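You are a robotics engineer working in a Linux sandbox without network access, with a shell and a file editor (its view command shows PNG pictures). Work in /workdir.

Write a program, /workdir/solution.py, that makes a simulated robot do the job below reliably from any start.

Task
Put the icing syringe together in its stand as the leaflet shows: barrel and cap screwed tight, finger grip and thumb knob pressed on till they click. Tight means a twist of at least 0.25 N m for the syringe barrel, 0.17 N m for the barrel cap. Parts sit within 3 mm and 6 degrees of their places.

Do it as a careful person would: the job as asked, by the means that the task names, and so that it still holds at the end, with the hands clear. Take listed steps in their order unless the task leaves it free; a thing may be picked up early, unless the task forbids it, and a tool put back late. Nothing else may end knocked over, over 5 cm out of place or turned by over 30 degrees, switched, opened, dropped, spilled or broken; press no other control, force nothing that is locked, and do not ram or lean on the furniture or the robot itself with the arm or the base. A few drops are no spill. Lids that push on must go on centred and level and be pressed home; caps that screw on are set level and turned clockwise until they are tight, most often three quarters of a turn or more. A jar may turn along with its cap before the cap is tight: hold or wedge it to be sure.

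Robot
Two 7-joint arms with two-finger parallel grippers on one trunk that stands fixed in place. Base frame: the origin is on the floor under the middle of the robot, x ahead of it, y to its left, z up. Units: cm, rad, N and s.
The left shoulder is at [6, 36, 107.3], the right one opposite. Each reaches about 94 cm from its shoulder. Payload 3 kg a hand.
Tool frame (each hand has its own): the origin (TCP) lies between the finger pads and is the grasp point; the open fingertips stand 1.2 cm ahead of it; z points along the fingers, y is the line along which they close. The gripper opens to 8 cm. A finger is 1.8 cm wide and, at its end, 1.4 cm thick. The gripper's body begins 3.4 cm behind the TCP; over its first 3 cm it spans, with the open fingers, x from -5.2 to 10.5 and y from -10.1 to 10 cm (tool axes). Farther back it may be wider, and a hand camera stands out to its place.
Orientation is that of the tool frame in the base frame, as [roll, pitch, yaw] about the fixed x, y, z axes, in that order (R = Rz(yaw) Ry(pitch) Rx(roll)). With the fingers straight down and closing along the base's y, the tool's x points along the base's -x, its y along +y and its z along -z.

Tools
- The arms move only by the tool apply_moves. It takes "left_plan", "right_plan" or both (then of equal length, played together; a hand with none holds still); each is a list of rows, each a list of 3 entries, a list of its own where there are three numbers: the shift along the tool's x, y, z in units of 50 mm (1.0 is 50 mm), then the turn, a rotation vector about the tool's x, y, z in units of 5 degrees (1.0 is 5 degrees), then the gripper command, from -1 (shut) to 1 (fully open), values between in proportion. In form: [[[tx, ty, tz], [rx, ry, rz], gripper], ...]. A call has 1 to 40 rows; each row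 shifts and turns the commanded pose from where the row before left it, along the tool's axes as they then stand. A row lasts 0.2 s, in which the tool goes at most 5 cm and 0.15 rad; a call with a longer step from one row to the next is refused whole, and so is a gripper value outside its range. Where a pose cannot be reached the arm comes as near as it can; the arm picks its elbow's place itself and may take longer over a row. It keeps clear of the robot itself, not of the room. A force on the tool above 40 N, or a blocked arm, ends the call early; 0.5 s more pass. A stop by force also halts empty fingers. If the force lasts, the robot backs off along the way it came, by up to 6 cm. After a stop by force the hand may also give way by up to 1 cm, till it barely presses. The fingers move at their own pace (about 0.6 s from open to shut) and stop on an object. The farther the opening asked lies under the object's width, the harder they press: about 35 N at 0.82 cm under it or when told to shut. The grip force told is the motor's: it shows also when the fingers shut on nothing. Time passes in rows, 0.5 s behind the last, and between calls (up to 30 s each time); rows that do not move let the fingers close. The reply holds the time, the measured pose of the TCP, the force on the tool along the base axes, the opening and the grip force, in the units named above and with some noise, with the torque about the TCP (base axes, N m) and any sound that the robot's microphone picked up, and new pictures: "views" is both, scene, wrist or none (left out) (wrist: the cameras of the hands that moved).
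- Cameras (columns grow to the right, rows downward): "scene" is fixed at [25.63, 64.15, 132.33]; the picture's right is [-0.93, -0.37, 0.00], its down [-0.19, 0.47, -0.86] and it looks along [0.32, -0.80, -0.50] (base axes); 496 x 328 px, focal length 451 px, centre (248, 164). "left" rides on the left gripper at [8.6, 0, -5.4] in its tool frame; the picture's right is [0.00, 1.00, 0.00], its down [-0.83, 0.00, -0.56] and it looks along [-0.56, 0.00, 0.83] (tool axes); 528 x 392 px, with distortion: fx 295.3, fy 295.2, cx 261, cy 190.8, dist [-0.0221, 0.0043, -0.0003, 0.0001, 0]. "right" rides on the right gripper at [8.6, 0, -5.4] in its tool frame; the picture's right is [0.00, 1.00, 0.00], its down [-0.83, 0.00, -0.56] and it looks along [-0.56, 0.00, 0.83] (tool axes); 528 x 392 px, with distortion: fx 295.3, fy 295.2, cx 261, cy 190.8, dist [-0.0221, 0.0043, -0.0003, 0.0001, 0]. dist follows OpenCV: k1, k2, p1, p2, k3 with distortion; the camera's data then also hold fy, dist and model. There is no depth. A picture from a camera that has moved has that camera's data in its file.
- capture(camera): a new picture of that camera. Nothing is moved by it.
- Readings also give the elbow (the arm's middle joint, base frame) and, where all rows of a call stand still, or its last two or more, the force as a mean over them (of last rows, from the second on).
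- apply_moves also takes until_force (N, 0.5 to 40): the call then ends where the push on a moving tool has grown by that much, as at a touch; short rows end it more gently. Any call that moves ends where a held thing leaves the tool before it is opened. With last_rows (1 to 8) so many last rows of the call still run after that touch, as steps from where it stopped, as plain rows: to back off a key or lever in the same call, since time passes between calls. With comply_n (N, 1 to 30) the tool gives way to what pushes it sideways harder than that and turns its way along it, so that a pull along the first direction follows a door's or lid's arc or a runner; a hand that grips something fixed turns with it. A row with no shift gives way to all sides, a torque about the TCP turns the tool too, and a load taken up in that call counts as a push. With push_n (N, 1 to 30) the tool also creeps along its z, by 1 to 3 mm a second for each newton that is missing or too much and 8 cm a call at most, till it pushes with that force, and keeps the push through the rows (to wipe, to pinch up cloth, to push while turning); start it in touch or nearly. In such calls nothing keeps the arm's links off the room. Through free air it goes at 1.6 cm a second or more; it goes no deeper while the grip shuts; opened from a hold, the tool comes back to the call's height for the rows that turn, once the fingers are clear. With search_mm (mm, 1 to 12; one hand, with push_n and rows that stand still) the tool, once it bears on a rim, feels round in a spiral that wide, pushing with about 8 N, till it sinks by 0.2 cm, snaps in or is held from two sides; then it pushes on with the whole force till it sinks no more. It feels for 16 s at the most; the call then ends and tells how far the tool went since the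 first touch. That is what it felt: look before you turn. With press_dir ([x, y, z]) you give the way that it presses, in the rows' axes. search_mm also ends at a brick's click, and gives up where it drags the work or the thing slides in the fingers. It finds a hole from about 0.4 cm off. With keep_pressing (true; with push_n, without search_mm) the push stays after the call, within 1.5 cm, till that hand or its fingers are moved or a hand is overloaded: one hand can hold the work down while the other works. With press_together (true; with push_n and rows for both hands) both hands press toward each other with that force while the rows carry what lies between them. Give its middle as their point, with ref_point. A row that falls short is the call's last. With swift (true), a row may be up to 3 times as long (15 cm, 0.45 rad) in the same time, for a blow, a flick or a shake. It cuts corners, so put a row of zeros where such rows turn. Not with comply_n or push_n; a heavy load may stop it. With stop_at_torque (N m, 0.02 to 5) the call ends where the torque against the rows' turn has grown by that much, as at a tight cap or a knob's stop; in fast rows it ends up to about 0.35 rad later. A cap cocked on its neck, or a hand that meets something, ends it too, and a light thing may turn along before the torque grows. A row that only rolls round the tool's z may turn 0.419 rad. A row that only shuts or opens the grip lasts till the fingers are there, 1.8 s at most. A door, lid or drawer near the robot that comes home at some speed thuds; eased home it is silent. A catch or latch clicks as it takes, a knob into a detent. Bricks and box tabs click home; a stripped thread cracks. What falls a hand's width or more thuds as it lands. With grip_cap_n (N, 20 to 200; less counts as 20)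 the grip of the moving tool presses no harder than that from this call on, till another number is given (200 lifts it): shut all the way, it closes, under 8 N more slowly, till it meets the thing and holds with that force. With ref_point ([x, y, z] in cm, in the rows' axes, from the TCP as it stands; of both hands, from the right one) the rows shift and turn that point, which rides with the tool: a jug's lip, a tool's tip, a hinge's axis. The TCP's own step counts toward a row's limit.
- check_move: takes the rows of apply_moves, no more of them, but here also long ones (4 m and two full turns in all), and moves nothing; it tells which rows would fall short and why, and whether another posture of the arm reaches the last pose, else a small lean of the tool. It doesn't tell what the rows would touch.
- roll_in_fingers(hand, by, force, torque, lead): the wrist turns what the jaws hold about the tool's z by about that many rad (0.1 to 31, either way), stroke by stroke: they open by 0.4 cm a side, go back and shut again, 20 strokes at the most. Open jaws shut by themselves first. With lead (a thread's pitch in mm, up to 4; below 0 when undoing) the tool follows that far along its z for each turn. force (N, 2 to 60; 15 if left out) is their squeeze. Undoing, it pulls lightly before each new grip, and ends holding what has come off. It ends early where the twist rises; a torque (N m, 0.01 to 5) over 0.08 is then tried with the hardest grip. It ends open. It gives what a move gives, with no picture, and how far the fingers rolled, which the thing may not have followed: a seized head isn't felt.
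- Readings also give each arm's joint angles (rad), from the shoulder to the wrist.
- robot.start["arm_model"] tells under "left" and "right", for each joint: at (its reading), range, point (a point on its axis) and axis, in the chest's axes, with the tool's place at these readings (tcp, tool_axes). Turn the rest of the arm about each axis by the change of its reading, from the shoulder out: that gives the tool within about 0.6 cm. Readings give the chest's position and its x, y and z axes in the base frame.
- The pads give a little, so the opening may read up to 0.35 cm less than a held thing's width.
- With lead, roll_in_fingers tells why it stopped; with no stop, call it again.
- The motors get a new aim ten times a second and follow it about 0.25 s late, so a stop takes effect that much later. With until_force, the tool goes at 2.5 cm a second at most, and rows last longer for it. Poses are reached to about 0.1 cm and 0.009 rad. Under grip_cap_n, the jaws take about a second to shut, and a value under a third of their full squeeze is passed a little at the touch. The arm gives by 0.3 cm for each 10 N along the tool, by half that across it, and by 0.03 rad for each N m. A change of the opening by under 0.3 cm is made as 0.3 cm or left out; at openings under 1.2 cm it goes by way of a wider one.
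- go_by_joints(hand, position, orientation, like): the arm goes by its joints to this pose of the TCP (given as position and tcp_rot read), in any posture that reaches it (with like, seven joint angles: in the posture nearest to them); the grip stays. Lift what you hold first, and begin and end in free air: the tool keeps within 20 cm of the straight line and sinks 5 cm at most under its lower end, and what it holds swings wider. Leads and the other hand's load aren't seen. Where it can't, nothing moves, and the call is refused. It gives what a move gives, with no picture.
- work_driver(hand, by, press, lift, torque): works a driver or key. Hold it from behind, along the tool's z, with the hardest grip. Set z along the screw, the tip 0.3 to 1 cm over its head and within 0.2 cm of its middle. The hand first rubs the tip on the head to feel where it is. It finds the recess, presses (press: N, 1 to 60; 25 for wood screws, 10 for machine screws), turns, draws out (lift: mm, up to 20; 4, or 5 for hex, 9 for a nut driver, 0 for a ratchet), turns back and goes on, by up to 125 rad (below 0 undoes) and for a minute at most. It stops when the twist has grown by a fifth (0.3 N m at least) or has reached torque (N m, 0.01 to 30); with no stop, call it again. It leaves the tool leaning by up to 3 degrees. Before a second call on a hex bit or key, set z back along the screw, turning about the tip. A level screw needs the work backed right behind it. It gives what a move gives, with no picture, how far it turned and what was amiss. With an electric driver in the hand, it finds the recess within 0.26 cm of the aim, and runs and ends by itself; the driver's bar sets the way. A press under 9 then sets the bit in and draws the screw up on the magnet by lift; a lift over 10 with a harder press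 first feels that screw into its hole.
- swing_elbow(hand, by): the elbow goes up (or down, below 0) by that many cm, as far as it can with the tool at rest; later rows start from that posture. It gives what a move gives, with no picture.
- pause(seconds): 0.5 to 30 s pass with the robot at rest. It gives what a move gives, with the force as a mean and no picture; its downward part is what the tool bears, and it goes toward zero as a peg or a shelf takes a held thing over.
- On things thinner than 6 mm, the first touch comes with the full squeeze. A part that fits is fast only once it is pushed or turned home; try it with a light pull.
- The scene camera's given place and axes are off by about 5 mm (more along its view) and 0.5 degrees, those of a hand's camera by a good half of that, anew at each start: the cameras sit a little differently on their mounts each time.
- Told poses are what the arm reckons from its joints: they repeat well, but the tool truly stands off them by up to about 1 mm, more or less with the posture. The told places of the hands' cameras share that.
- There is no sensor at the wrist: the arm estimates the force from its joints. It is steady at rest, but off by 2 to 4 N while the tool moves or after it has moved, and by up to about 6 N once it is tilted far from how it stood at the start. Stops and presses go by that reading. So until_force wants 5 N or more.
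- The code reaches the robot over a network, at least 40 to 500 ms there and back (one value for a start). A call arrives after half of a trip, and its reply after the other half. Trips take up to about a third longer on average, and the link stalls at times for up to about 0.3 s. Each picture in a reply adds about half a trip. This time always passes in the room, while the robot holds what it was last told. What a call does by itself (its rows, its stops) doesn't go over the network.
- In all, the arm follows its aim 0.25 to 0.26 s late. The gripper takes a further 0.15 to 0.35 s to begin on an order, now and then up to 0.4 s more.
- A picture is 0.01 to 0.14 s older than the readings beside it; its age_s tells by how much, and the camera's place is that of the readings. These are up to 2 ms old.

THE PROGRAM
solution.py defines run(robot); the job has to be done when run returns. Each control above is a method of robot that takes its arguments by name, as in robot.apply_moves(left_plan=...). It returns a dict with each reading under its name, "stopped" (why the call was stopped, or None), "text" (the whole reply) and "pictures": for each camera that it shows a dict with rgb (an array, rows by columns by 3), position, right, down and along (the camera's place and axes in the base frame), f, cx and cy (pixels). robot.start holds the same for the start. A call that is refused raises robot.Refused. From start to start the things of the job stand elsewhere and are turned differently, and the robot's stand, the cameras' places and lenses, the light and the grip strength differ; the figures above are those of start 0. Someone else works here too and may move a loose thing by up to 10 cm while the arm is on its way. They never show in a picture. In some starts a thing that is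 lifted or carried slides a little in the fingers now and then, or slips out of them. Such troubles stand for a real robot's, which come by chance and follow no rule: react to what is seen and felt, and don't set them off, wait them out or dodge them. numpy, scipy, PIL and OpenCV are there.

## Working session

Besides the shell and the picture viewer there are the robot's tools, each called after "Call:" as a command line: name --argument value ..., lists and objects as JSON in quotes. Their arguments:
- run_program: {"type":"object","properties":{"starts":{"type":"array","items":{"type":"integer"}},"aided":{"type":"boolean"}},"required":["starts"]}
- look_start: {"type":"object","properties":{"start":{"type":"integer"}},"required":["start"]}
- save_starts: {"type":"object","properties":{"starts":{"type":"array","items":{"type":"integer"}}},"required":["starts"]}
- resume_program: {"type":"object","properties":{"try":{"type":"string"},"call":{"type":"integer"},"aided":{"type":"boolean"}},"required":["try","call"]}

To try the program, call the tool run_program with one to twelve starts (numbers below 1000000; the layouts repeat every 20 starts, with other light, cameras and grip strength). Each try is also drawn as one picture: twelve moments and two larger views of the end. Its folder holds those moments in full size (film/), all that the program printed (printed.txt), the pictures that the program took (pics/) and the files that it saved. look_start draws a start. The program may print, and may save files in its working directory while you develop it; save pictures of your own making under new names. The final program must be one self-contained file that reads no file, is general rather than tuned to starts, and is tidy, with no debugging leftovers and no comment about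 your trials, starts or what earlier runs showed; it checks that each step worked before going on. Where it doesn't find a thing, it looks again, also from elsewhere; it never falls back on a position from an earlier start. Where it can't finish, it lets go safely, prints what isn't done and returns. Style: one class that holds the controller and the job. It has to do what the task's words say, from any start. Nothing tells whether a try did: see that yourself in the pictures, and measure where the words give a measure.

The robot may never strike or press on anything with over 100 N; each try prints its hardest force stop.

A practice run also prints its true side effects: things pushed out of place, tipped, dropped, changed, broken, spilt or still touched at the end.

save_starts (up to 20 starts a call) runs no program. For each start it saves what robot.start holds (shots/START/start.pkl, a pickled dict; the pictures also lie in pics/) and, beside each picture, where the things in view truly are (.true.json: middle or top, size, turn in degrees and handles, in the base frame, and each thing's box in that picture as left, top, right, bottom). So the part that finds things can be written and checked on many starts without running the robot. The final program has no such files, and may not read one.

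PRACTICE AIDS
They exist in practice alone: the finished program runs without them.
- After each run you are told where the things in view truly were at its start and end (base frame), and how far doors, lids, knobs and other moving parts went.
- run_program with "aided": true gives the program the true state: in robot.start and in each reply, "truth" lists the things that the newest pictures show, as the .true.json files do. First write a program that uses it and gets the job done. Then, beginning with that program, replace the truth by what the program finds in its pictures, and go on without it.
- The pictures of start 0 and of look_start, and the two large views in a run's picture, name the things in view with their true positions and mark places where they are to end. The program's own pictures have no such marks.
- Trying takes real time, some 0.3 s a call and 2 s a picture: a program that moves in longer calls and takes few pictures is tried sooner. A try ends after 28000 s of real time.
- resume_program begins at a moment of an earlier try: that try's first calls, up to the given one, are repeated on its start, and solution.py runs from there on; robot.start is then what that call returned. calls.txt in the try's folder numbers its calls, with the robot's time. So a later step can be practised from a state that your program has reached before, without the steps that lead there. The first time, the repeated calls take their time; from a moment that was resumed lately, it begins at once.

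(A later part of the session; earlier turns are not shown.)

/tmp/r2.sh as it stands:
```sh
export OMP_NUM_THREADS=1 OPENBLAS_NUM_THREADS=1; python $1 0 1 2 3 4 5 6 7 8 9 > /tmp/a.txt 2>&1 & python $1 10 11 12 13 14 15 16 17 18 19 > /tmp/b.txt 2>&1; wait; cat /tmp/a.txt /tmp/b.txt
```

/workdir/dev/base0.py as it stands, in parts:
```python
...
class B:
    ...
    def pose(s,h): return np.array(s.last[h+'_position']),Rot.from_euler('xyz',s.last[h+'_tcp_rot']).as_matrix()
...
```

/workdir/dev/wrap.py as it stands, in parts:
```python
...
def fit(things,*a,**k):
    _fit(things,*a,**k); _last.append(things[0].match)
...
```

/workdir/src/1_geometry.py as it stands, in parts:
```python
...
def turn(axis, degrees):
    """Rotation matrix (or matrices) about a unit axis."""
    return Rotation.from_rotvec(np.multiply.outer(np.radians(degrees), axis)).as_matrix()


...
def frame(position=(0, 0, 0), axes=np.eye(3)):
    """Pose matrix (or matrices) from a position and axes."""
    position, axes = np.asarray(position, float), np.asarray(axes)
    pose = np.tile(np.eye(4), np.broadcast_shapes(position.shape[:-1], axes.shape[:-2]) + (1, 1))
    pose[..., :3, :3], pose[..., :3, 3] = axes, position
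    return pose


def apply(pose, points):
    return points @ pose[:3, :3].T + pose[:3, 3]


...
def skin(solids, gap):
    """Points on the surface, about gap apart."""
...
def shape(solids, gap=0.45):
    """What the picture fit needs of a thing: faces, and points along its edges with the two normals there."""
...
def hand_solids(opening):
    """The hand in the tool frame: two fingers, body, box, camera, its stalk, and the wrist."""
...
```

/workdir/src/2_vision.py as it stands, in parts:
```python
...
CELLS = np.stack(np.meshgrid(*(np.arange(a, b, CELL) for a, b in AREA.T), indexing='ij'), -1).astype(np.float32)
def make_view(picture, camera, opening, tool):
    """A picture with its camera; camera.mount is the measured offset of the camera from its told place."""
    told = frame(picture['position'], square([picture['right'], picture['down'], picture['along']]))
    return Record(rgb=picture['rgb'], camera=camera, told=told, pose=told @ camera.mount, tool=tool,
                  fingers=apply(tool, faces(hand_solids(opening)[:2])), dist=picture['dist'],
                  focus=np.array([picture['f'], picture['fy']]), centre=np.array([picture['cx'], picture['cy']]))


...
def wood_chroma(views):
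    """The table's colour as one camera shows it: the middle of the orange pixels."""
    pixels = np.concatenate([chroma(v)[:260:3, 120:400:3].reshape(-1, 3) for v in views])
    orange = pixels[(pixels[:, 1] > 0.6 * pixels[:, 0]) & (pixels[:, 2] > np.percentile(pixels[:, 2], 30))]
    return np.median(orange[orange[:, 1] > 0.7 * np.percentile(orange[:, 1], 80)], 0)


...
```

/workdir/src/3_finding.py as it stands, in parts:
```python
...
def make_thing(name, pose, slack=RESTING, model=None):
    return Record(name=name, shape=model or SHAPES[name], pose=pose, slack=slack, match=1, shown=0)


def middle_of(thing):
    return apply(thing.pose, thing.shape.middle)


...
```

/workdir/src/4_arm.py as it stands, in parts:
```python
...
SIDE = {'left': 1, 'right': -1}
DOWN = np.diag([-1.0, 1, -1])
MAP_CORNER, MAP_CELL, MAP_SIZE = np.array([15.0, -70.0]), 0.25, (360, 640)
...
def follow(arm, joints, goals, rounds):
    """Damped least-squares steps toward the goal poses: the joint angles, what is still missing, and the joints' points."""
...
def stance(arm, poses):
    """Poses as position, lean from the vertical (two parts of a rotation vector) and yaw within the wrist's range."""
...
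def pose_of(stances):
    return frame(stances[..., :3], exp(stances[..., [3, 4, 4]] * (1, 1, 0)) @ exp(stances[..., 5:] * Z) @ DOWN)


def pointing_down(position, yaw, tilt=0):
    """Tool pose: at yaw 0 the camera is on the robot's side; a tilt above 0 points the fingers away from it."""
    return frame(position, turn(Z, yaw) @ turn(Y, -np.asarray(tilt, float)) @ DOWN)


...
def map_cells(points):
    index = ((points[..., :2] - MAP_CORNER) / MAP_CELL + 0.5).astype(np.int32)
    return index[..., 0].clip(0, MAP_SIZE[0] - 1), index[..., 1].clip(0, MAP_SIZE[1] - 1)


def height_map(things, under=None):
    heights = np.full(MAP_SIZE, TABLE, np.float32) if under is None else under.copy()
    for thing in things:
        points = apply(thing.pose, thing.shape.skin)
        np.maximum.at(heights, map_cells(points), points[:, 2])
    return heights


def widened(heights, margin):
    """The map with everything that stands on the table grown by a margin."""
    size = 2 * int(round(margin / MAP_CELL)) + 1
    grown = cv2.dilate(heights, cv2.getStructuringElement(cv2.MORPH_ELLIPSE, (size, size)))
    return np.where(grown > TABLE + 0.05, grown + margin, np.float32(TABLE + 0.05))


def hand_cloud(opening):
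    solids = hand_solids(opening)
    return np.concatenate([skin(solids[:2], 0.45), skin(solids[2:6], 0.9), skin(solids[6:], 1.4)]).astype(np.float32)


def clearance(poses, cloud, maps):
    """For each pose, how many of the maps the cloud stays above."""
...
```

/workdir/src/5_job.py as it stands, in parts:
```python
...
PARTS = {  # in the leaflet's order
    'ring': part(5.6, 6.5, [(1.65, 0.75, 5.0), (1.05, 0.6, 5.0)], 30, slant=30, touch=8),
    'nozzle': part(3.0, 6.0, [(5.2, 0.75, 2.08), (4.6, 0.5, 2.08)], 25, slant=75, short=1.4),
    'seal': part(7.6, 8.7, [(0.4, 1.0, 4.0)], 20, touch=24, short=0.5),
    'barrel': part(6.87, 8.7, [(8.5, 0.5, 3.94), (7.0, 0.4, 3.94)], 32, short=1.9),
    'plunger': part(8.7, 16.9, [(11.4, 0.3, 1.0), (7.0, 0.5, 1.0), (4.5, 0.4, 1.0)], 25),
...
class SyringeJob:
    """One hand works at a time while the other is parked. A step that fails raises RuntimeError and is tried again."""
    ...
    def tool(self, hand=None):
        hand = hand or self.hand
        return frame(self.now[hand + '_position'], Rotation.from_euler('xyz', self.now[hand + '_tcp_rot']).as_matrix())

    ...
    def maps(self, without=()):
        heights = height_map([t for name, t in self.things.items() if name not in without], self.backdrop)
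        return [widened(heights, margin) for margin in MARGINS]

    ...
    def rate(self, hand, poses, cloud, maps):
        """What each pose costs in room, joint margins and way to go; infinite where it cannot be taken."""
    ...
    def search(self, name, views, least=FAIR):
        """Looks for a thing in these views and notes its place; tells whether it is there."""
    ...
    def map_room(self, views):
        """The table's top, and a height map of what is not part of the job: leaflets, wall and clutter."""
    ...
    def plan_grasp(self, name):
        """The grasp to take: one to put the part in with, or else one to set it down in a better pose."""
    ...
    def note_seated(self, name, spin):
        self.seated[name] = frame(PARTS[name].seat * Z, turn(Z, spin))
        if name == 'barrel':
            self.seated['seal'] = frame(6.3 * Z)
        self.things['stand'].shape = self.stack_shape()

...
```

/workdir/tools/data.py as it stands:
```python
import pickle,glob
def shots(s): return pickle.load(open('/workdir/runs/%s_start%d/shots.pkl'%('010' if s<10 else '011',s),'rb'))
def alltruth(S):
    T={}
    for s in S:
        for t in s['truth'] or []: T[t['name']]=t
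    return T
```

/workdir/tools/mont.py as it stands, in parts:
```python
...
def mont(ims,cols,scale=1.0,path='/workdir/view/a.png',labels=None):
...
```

```bash
cd /workdir && cat > tools/worlds.py <<'E'
import sys,time,pickle,glob; sys.path[:0]=['/workdir/tools']
exec(''.join(open(f).read() for f in sorted(glob.glob('/workdir/src/[1-9]_*.py'))))
from data import *
def views_of(S,cams):
    out=[]
    for s in S:
        h=s['cam']; rd=s['rd']; out.append(make_view(s['pic'],cams[h],rd[h+'_opening'],frame(rd[h+'_position'],Rotation.from_euler('xyz',rd[h+'_tcp_rot']).as_matrix())))
    return out
def world(s,fresh=False):
    st=pickle.load(open('/workdir/shots/%d/start.pkl'%s,'rb')); job=SyringeJob(Record(start=st)); f='/tmp/world%d.pkl'%s
    job.now=dict(st)
    for h,a in job.arms.items():
        q=np.array([st[h+'_joint angles']]); g=pointing_down((36,44*a.side,108),-40*a.side); s0,s1=stance(a,job.tool(h)),stance(a,g)
        for u in np.linspace(0,1,12): q,e,_=follow(a,q,pose_of(s0+u*(s1-s0))[None],4)
        job.now[h+'_joint angles']=q[0].tolist(); job.now[h+'_position']=g[:3,3].tolist(); job.now[h+'_tcp_rot']=Rotation.from_matrix(g[:3,:3]).as_euler('xyz').tolist()
    import os
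    if os.path.exists(f) and not fresh:
        th,lf,job.table,job.backdrop=pickle.load(open(f,'rb')); job.things={n:make_thing(n,p) for n,p in th.items()}; job.leaflets=[make_thing('leaflet',p) for p in lf]; return job
    S=shots(s); A=views_of(S,job.cameras); job.cameras['right'].wood=wood_chroma(A[2:5]); job.cameras['left'].wood=wood_chroma(A[8:11]); V=A[2:5]+A[8:11]
    job.map_room(V)
    for n in('stand','ring','cap','knob'): job.search(n,V,0.2)
    fit(list(job.things.values()),A[2:],job.leaflets,(5,4,3,2,1.5,1,.8),list(job.cameras.values()))
    job.things={'stand':job.things['stand']}
    for n in ('ring', 'cap', 'knob', 'barrel', 'plunger', 'grip', 'nozzle', 'seal'): job.search(n,V)
    if s==0: job.things['plunger']=make_thing('plunger',frame((*alltruth(S)['syringe plunger']['centre'][:2],74)))
    job.map_room(V)
    pickle.dump(({n:t.pose for n,t in job.things.items()},[t.pose for t in job.leaflets],job.table,job.backdrop),open(f,'wb')); return job
if __name__=='__main__':
  for s in map(int,sys.argv[1:]):
    job=world(s); o=''; t0=time.time()
    for n in PARTS:
        try:
            g=job.plan_grasp(n); o+='%s %s%d/%d %.1f%s  '%(n[:4],g.hand[0],g.kind,g.slant,g.cost,'' if g.rest is None else ' R%d'%g.rest)
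        except (RuntimeError,KeyError) as e: o+=n+' FAIL %r  '%e
        job.things.pop(n,None); job.note_seated(n,0)
    print(s,'%.0fs'%(time.time()-t0),o,flush=True)
E
sh /tmp/r2.sh tools/worlds.py; python - <<'E'
import sys; sys.path[:0]=['/workdir/tools']
from worlds import *; from mont import mont
ims=[]
for s in range(20):
    j=world(s); H=height_map(j.things.values(),j.backdrop)-74
    im=cv2.applyColorMap((np.sqrt(H.clip(0,30)/30)*255).astype(np.uint8),cv2.COLORMAP_TURBO)[...,::-1].copy(); c=map_cells(CELLS[j.table]); m=np.zeros(H.shape,np.uint8); m[c]=1; m=cv2.dilate(m,np.ones((2,2)))
    im[(m>0)&(H<0.1)]=(200,170,120); ims.append(im[40:310,100:600][::-1,::-1])
mont(ims,4,0.78,labels=list(range(20)))
E
```

```text
0 3s ring l0/0 0.6  nozz r0/0 0.0  seal l0/0 3.3  barr l1/90 4.0 R0  plun r0/0 1.2  cap r0/0 0.0  grip r0/0 0.1  knob r0/0 0.0  
1 3s ring r0/0 0.2  nozz r0/0 0.7  seal l0/0 1.5  barr r0/-60 0.3 R0  plun r0/0 0.0  cap r0/0 0.0  grip r0/0 0.5  knob r0/15 3.5 R0  
2 2s ring r0/0 0.6  nozzle FAIL RuntimeError('there is no way to grasp the nozzle')  seal l0/0 3.3  barrel FAIL RuntimeError('there is no way to grasp the barrel')  plun r0/0 0.7  cap r0/0 0.2  grip r0/0 1.3  knob r0/0 0.0  
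3 3s ring r0/0 0.4  nozz r0/0 0.1  seal l0/0 3.3  barr l1/75 1.1 R0  plun l0/0 0.8  cap r0/0 0.2  grip r0/0 1.1  knob r0/-15 3.1 R0  
4 2s ring l0/0 0.4  nozz r0/0 0.0  seal l0/0 1.5  barrel FAIL RuntimeError('there is no way to grasp the barrel')  plun r0/0 0.0  cap r0/0 0.4  grip r0/0 0.1  knob r0/0 0.0  
5 4s ring r0/0 0.4  nozz r0/-30 0.8  seal r0/0 1.3  barr r1/-75 3.1 R15  plun r0/0 0.0  cap r0/0 1.4  grip r0/0 0.2  knob r0/0 0.1  
6 3s ring r0/0 0.2  nozz r0/0 0.8  seal l0/0 3.3  barr r0/90 0.7 R0  plun l0/0 1.2  cap l0/0 0.4  grip r0/0 0.6  knob r0/0 0.4  
7 3s ring r0/0 1.1  nozzle FAIL RuntimeError('there is no way to grasp the nozzle')  seal l0/0 3.4  barr r0/-60 0.7 R0  plun r0/0 0.0  cap r0/0 0.1  grip r0/0 1.4  knob r0/0 0.4  
8 2s ring r0/0 0.3  nozz l0/0 0.4  seal r0/0 1.3  barrel FAIL RuntimeError('there is no way to grasp the barrel')  plun l0/0 0.9  cap l0/0 0.6  grip r0/0 0.2  knob l0/0 1.2  
9 2s ring r0/0 0.3  nozzle FAIL RuntimeError('there is no way to grasp the nozzle')  seal l0/0 1.5  barr l0/90 0.4 R0  plun l0/0 1.2  cap r0/0 1.4  grip r0/0 0.5  knob r0/0 0.0  
10 3s ring l0/0 0.8  nozz r0/0 1.4  seal l0/0 3.3  barr r0/90 0.1 R0  plun r0/0 0.0  cap r0/0 0.0  grip l0/0 1.9  knob r0/0 0.3  
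11 3s ring r0/0 0.4  nozz l0/0 0.6  seal l0/0 3.3  barr r0/75 1.8 R0  plun r0/0 0.0  cap r0/0 0.0  grip r0/0 0.5  knob r0/0 0.0  
12 3s ring r0/0 0.7  nozz r0/0 0.1  seal l0/0 3.3  barr r1/75 0.3 R0  plun r0/0 0.0  cap r0/0 0.0  grip r0/0 1.5  knob r0/0 0.6  
13 4s ring r0/0 0.5  nozz r0/0 0.6  seal r0/0 3.2  barr r1/75 0.8 R0  plun r0/0 0.3  cap l0/0 1.1  grip l0/0 2.0  knob r0/0 0.2  
14 3s ring FAIL RuntimeError('there is no way to grasp the ring')  nozz r0/0 1.0  seal l0/0 1.5  barr r0/-60 0.8 R0  plun r0/0 0.0  cap r0/0 0.0  grip r0/0 0.6  knob r0/0 0.0  
15 2s ring r0/15 3.4  nozz r0/0 0.5  seal r0/0 3.1  barrel FAIL RuntimeError('there is no way to grasp the barrel')  plun l0/0 1.1  cap l0/0 1.0  grip l0/0 3.6  knob r0/0 0.4  
16 4s ring l0/15 0.7  nozz r0/0 0.2  seal l0/0 3.3  barr l1/90 0.6 R0  plun r0/0 0.3  cap r0/0 0.0  grip r0/0 0.4  knob r0/0 0.0  
17 3s ring FAIL RuntimeError('there is no way to grasp the ring')  nozz r0/0 0.9  seal l0/0 1.5  barr r0/-60 1.3 R0  plun r0/0 0.0  cap r0/0 0.0  grip r0/0 0.2  knob l0/0 0.4  
18 4s ring l0/0 0.9  nozz r0/0 0.0  seal r0/0 3.1  barr r1/-75 3.2 R15  plun r0/0 0.1  cap r0/0 0.1  grip r0/0 0.2  knob r0/0 0.0  
19 3s ring l0/0 1.7  nozz r0/0 0.0  seal FAIL KeyError('seal')  barr r1/90 1.6 R0  plun l0/0 0.3  cap r0/0 0.0  grip r0/0 0.5  knob r0/0 0.3  
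```

View /workdir/view/a.png

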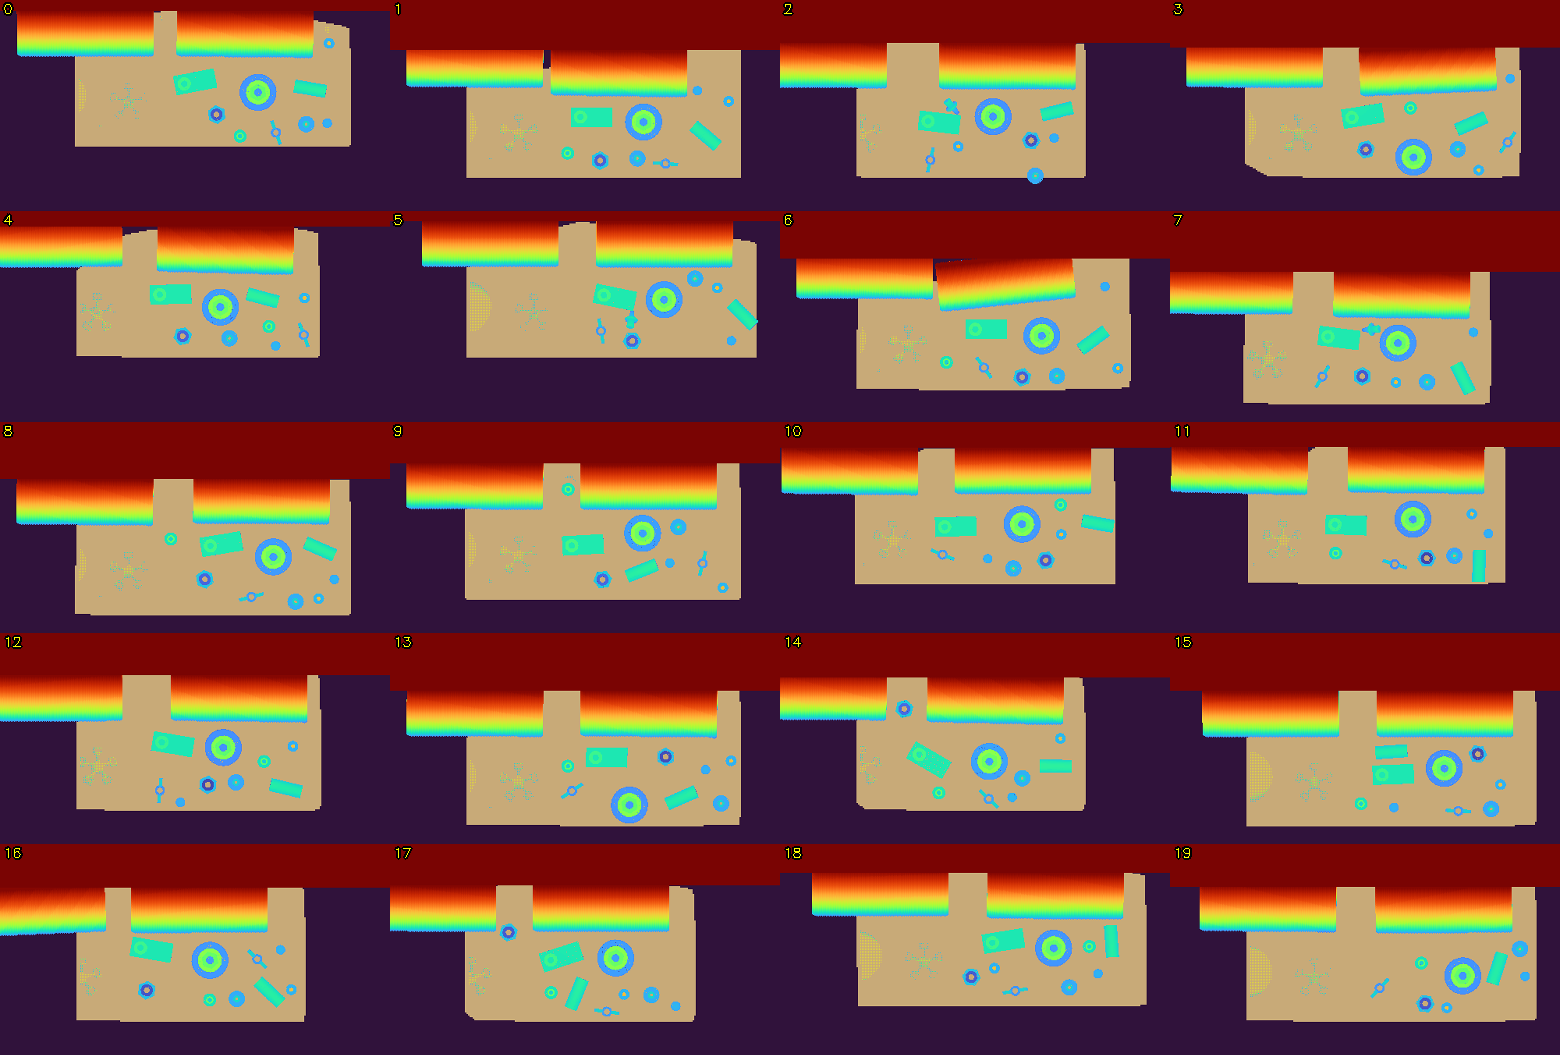

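```bash
cd /workdir && cat > /tmp/t3.py <<'E'
import sys; sys.path[:0]=['/workdir/tools']
from worlds import *
G=np.stack(np.meshgrid(*(MAP_CORNER[i]+MAP_CELL*np.arange(MAP_SIZE[i]) for i in(0,1)),indexing='ij'),-1)
def leaf(T):
    H=np.full(MAP_SIZE,74,np.float32)
    for n in('syringe leaflet','turntable leaflet'):
        t=T[n]; al,bk=np.moveaxis((G-t['centre'][:2])@turn(Z,t['yaw'])[:2,:2],-1,0)
        H=np.where((abs(al)<21)&(bk>-7.25),np.maximum(H,74+(bk+7.25)*28.7/14.5),H)
    H[G[...,0]>max(T[n]['centre'][0] for n in('syringe leaflet','turntable leaflet'))+7.25]=200
    return H.astype(np.float32)
def touches(pose,opening,pts):
    b=np.array([(s.min((0,1)),s.max((0,1))) for s in hand_solids(opening)[:6]])
    L=((pts[None]-np.arange(0,5,.4)[:,None,None]*Z).reshape(-1,3)-pose[:3,3])@pose[:3,:3]
    return ((L[:,None]>b[:,0]-.12)&(L[:,None]<b[:,1]+.12)).all(-1).any()
rng=np.random.default_rng(0)
for s,n in eval(sys.argv[1]):
    job=world(s); T=alltruth(shots(s))
    for k in PARTS:
        if k==n: break
        job.things.pop(k,None); job.note_seated(k,0)
    th=job.things[n]; H=height_map([t for k,t in job.things.items() if k!=n],leaf(T)); maps=[widened(H,m) for m in(0,.25,.5,.75,1,1.5)]
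    print(s,n,middle_of(th).round(1),'axis',th.pose[:3,2].round(2),'leaf front',T['syringe leaflet']['centre'][0]-7.25,'ends',T['syringe leaflet']['centre'][1]+21,T['turntable leaflet']['centre'][1]-21)
    pts=apply(th.pose,th.shape.skin[::3])
    for gam in (0,15,30):
      for hold in PARTS[n].holds+([(5,.5,3.94)] if n=='barrel' else []):
        N=30000; th_=rng.uniform(-180,180,N); ph=rng.uniform(0,360,N); ga=rng.uniform(-gam,gam,N); b=rng.uniform(0.3,0.9,N)
        P=th.pose@frame(hold[0]*Z,turn(Z,ph)@turn(X,ga)@turn(Y,th_)@DOWN)@frame(-b[:,None]*Z)
        i=np.flatnonzero((P[:,2,2]<-.2)&(abs(P[:,2,1])<.6))[:2500]; op=hold[2]/np.cos(np.radians(gam))+1.8*np.tan(np.radians(gam))+0.9+(0.6 if n=='ring' else 0)
        cl=hand_cloud(op); c=clearance(P[i],cl,maps); out=None
        for j in np.argsort(-c)[:60]:
            if c[j] and not touches(P[i[j]],op,pts):
                r=[job.rate(h,P[i[[j]]],cl,[maps[0]]*4)[0] for h in SIDE]
                if min(r)<np.inf: out='level %d (n=%d) slant %.0f gam %.0f b %.1f z %s y %s'%(c[j],(c==c[j]).sum(),th_[i[j]],ga[i[j]],b[i[j]],P[i[j],:3,2].round(2),P[i[j],:3,1].round(2)); break
        print('   gam',gam,hold,out,flush=True)
E
export OMP_NUM_THREADS=1; python /tmp/t3.py "[(2,'nozzle'),(7,'nozzle'),(9,'nozzle'),(14,'ring'),(17,'ring')]" > /tmp/a.txt & python /tmp/t3.py "[(2,'barrel'),(4,'barrel'),(8,'barrel'),(15,'barrel')]" > /tmp/b.txt; wait; cat /tmp/a.txt /tmp/b.txt
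```

```text
2 nozzle [58.1 24.7 75.5] axis [0.68 0.6  0.41] leaf front 64.25 ends 27.9 46.5
   gam 0 (5.2, 0.75, 2.08) level 3 (n=1) slant 66 gam 0 b 0.8 z [ 0.08 -0.09 -0.99] y [ 0.62 -0.78  0.12]
   gam 0 (4.6, 0.5, 2.08) level 2 (n=2) slant -57 gam 0 b 0.8 z [-0.03 -0.2  -0.98] y [-0.6   0.78 -0.15]
   gam 15 (5.2, 0.75, 2.08) level 4 (n=1) slant -64 gam 15 b 0.8 z [ 0.05 -0.07 -1.  ] y [-0.39  0.92 -0.09]
   gam 15 (4.6, 0.5, 2.08) level 3 (n=4) slant 59 gam -8 b 0.9 z [-0.04 -0.11 -0.99] y [ 0.51 -0.85  0.08]
   gam 30 (5.2, 0.75, 2.08) level 5 (n=10) slant -37 gam 26 b 0.8 z [-0.16 -0.4  -0.9 ] y [ 0.09  0.91 -0.41]
   gam 30 (4.6, 0.5, 2.08) level 1 (n=18) slant 31 gam -8 b 0.9 z [-0.37 -0.42 -0.83] y [ 0.41 -0.88  0.26]
7 nozzle [54.4 15.5 75.7] axis [ 0.07 -0.88  0.47] leaf front 58.45 ends 26.6 41.5
   gam 0 (5.2, 0.75, 2.08) level 2 (n=5) slant 88 gam 0 b 0.8 z [ 0.44 -0.36 -0.82] y [-0.89 -0.26 -0.36]
   gam 0 (4.6, 0.5, 2.08) level 2 (n=5) slant -77 gam 0 b 0.9 z [ 0.32 -0.21 -0.92] y [0.94 0.22 0.27]
   gam 15 (5.2, 0.75, 2.08) level 1 (n=9) slant 90 gam -7 b 0.6 z [ 0.38 -0.41 -0.83] y [-0.92 -0.12 -0.36]
   gam 15 (4.6, 0.5, 2.08) level 1 (n=10) slant 77 gam -6 b 0.8 z [ 0.41 -0.19 -0.89] y [-0.91 -0.16 -0.39]
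   gam 30 (5.2, 0.75, 2.08) level 2 (n=3) slant 77 gam -18 b 0.8 z [ 0.34 -0.22 -0.92] y [-0.93  0.09 -0.36]
   gam 30 (4.6, 0.5, 2.08) None
9 nozzle [70.8 22.8 76.9] axis [-0.  0.  1.] leaf front 64.65 ends 18.0 31.5
   gam 0 (5.2, 0.75, 2.08) level 3 (n=1) slant 66 gam 0 b 0.7 z [ 0.92  0.02 -0.4 ] y [ 0.02 -1.    0.  ]
   gam 0 (4.6, 0.5, 2.08) level 2 (n=1) slant 59 gam 0 b 0.6 z [ 0.86 -0.01 -0.52] y [-0.01 -1.    0.  ]
   gam 15 (5.2, 0.75, 2.08) level 1 (n=7) slant 66 gam -4 b 0.3 z [ 0.92 -0.01 -0.4 ] y [-0.05 -1.   -0.07]
   gam 15 (4.6, 0.5, 2.08) level 2 (n=3) slant 60 gam 7 b 0.9 z [ 0.87  0.02 -0.5 ] y [ 0.09 -0.99  0.13]
   gam 30 (5.2, 0.75, 2.08) level 1 (n=7) slant 62 gam 11 b 0.5 z [ 0.89 -0.03 -0.46] y [ 0.06 -0.98  0.19]
   gam 30 (4.6, 0.5, 2.08) None
14 ring [68.  40.  75.2] axis [0. 0. 1.] leaf front 63.650000000000006 ends 31.5 46.5
   gam 0 (1.65, 0.75, 5.0) level 4 (n=1) slant -0 gam 0 b 0.8 z [ 0.  0. -1.] y [-0.87  0.49 -0.  ]
   gam 0 (1.05, 0.6, 5.0) level 5 (n=1) slant 1 gam 0 b 0.8 z [-0.01 -0.01 -1.  ] y [-0.83  0.56 -0.  ]
   gam 15 (1.65, 0.75, 5.0) level 5 (n=1) slant -4 gam -6 b 0.5 z [ 0.12  0.02 -0.99] y [-0.9   0.42 -0.1 ]
   gam 15 (1.05, 0.6, 5.0) level 4 (n=4) slant -4 gam -2 b 0.5 z [ 0.06  0.05 -1.  ] y [-0.87  0.5  -0.03]
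   gam 30 (1.65, 0.75, 5.0) level 5 (n=2) slant -3 gam -8 b 0.3 z [ 0.15 -0.03 -0.99] y [-0.85  0.51 -0.15]
   gam 30 (1.05, 0.6, 5.0) level 3 (n=1) slant 12 gam 5 b 0.9 z [ 0.04  0.22 -0.98] y [0.98 0.17 0.08]
17 ring [64.1 41.9 75.1] axis [-0. -0.  1.] leaf front 64.65 ends 33.0 46.5
   gam 0 (1.65, 0.75, 5.0) level 6 (n=20) slant 14 gam 0 b 0.8 z [ 0.02  0.24 -0.97] y [ 1.  -0.1  0. ]
   gam 0 (1.05, 0.6, 5.0) level 6 (n=7) slant 16 gam 0 b 0.6 z [-0.03  0.27 -0.96] y [0.99 0.13 0.  ]
   gam 15 (1.65, 0.75, 5.0) level 6 (n=12) slant 5 gam -9 b 0.8 z [ 0.14 -0.1  -0.98] y [-0.99  0.08 -0.15]
   gam 15 (1.05, 0.6, 5.0) level 6 (n=3) slant 10 gam -2 b 0.7 z [-0.05  0.17 -0.98] y [ 1.    0.08 -0.04]
   gam 30 (1.65, 0.75, 5.0) level 6 (n=4) slant 0 gam 6 b 0.5 z [ 0.1  0.  -1. ] y [ 0.99 -0.03  0.1 ]
   gam 30 (1.05, 0.6, 5.0) level 6 (n=1) slant -2 gam -7 b 0.9 z [ 0.12  0.03 -0.99] y [-0.99  0.04 -0.11]
2 barrel [56.7 -8.9 75.8] axis [ 0.24 -0.97 -0.  ] leaf front 64.25 ends 27.9 46.5
   gam 0 (8.5, 0.5, 3.94) level 6 (n=13) slant -100 gam 0 b 0.8 z [ 0.31 -0.11 -0.95] y [0.93 0.23 0.28]
   gam 0 (7.0, 0.4, 3.94) level 6 (n=14) slant -93 gam 0 b 0.5 z [ 0.27  0.01 -0.96] y [0.94 0.23 0.27]
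   gam 0 (5, 0.5, 3.94) level 6 (n=8) slant 105 gam 0 b 0.9 z [ 0.22 -0.2  -0.95] y [-0.96 -0.23 -0.18]
   gam 15 (8.5, 0.5, 3.94) level 6 (n=4) slant -101 gam -11 b 0.9 z [ 0.34 -0.12 -0.93] y [0.87 0.41 0.27]
   gam 15 (7.0, 0.4, 3.94) level 6 (n=9) slant 84 gam 13 b 0.8 z [ 0.24  0.17 -0.96] y [-0.85 -0.44 -0.29]
   gam 15 (5, 0.5, 3.94) level 6 (n=18) slant -87 gam -11 b 0.8 z [ 0.18  0.09 -0.98] y [0.89 0.42 0.2 ]
   gam 30 (8.5, 0.5, 3.94) level 6 (n=13) slant 117 gam 23 b 0.9 z [ 0.34 -0.35 -0.87] y [-0.8  -0.6  -0.07]
   gam 30 (7.0, 0.4, 3.94) level 6 (n=16) slant -116 gam -17 b 0.7 z [ 0.37 -0.35 -0.86] y [0.85 0.51 0.16]
   gam 30 (5, 0.5, 3.94) level 6 (n=21) slant 109 gam 17 b 0.3 z [ 0.26 -0.26 -0.93] y [-0.86 -0.51 -0.1 ]
4 barrel [64.5 -4.3 76.1] axis [0.26 0.97 0.02] leaf front 72.75 ends 28.5 41.5
   gam 0 (8.5, 0.5, 3.94) level 6 (n=25) slant -105 gam 0 b 0.6 z [ 0.33  0.2  -0.92] y [-0.93  0.25 -0.28]
   gam 0 (7.0, 0.4, 3.94) level 6 (n=55) slant 110 gam 0 b 0.5 z [ 0.3   0.29 -0.91] y [ 0.94 -0.25  0.22]
   gam 0 (5, 0.5, 3.94) level 6 (n=66) slant 99 gam 0 b 0.3 z [ 0.22  0.12 -0.97] y [ 0.95 -0.26  0.19]
   gam 15 (8.5, 0.5, 3.94) level 6 (n=32) slant -101 gam 10 b 0.8 z [ 0.35  0.11 -0.93] y [-0.86  0.42 -0.28]
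   gam 15 (7.0, 0.4, 3.94) level 6 (n=47) slant 111 gam -11 b 0.7 z [ 0.43  0.27 -0.86] y [ 0.85 -0.43  0.3 ]
   gam 15 (5, 0.5, 3.94) level 6 (n=60) slant -97 gam -6 b 0.8 z [ 0.38  0.04 -0.92] y [-0.92  0.15 -0.37]
   gam 30 (8.5, 0.5, 3.94) level 6 (n=4) slant 104 gam -9 b 0.7 z [ 0.33  0.18 -0.93] y [ 0.89 -0.4   0.24]
   gam 30 (7.0, 0.4, 3.94) level 6 (n=36) slant 100 gam -22 b 0.4 z [ 0.34  0.1  -0.93] y [ 0.77 -0.6   0.22]
   gam 30 (5, 0.5, 3.94) level 6 (n=52) slant -92 gam 27 b 0.8 z [ 0.11  0.02 -0.99] y [-0.74  0.67 -0.07]
8 barrel [ 51.7 -22.7  76.1] axis [0.41 0.91 0.01] leaf front 60.05 ends 17.1 31.5
   gam 0 (8.5, 0.5, 3.94) level 6 (n=69) slant -95 gam 0 b 0.7 z [ 0.31 -0.03 -0.95] y [-0.87  0.39 -0.3 ]
   gam 0 (7.0, 0.4, 3.94) level 6 (n=84) slant 92 gam 0 b 0.3 z [ 0.21 -0.05 -0.98] y [ 0.89 -0.4   0.21]
   gam 0 (5, 0.5, 3.94) level 6 (n=207) slant 108 gam 0 b 0.6 z [ 0.2   0.25 -0.95] y [ 0.91 -0.4   0.09]
   gam 15 (8.5, 0.5, 3.94) level 6 (n=46) slant 105 gam -13 b 0.5 z [ 0.26  0.16 -0.95] y [ 0.8  -0.59  0.11]
   gam 15 (7.0, 0.4, 3.94) level 6 (n=112) slant -94 gam 8 b 0.6 z [ 0.3  -0.05 -0.95] y [-0.81  0.51 -0.28]
   gam 15 (5, 0.5, 3.94) level 6 (n=213) slant 96 gam -10 b 0.3 z [-0.03  0.13 -0.99] y [ 0.82 -0.56 -0.1 ]
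   gam 30 (8.5, 0.5, 3.94) level 6 (n=27) slant -113 gam 1 b 0.9 z [ 0.32  0.29 -0.9 ] y [-0.89  0.41 -0.19]
   gam 30 (7.0, 0.4, 3.94) level 6 (n=87) slant -111 gam -3 b 0.8 z [ 0.27  0.28 -0.92] y [-0.92  0.36 -0.16]
   gam 30 (5, 0.5, 3.94) level 6 (n=152) slant -91 gam 29 b 0.4 z [ 0.1  -0.02 -1.  ] y [-0.6   0.8  -0.07]
15 barrel [54.3  8.9 75.8] axis [-0.07  1.   -0.01] leaf front 59.650000000000006 ends 13.0 26.5
   gam 0 (8.5, 0.5, 3.94) level 1 (n=3) slant -61 gam 0 b 0.7 z [-0.14 -0.51 -0.85] y [-0.98 -0.07  0.2 ]
   gam 0 (7.0, 0.4, 3.94) None
   gam 0 (5, 0.5, 3.94) None
   gam 15 (8.5, 0.5, 3.94) None
   gam 15 (7.0, 0.4, 3.94) None
   gam 15 (5, 0.5, 3.94) None
   gam 30 (8.5, 0.5, 3.94) None
   gam 30 (7.0, 0.4, 3.94) None
   gam 30 (5, 0.5, 3.94) None
```

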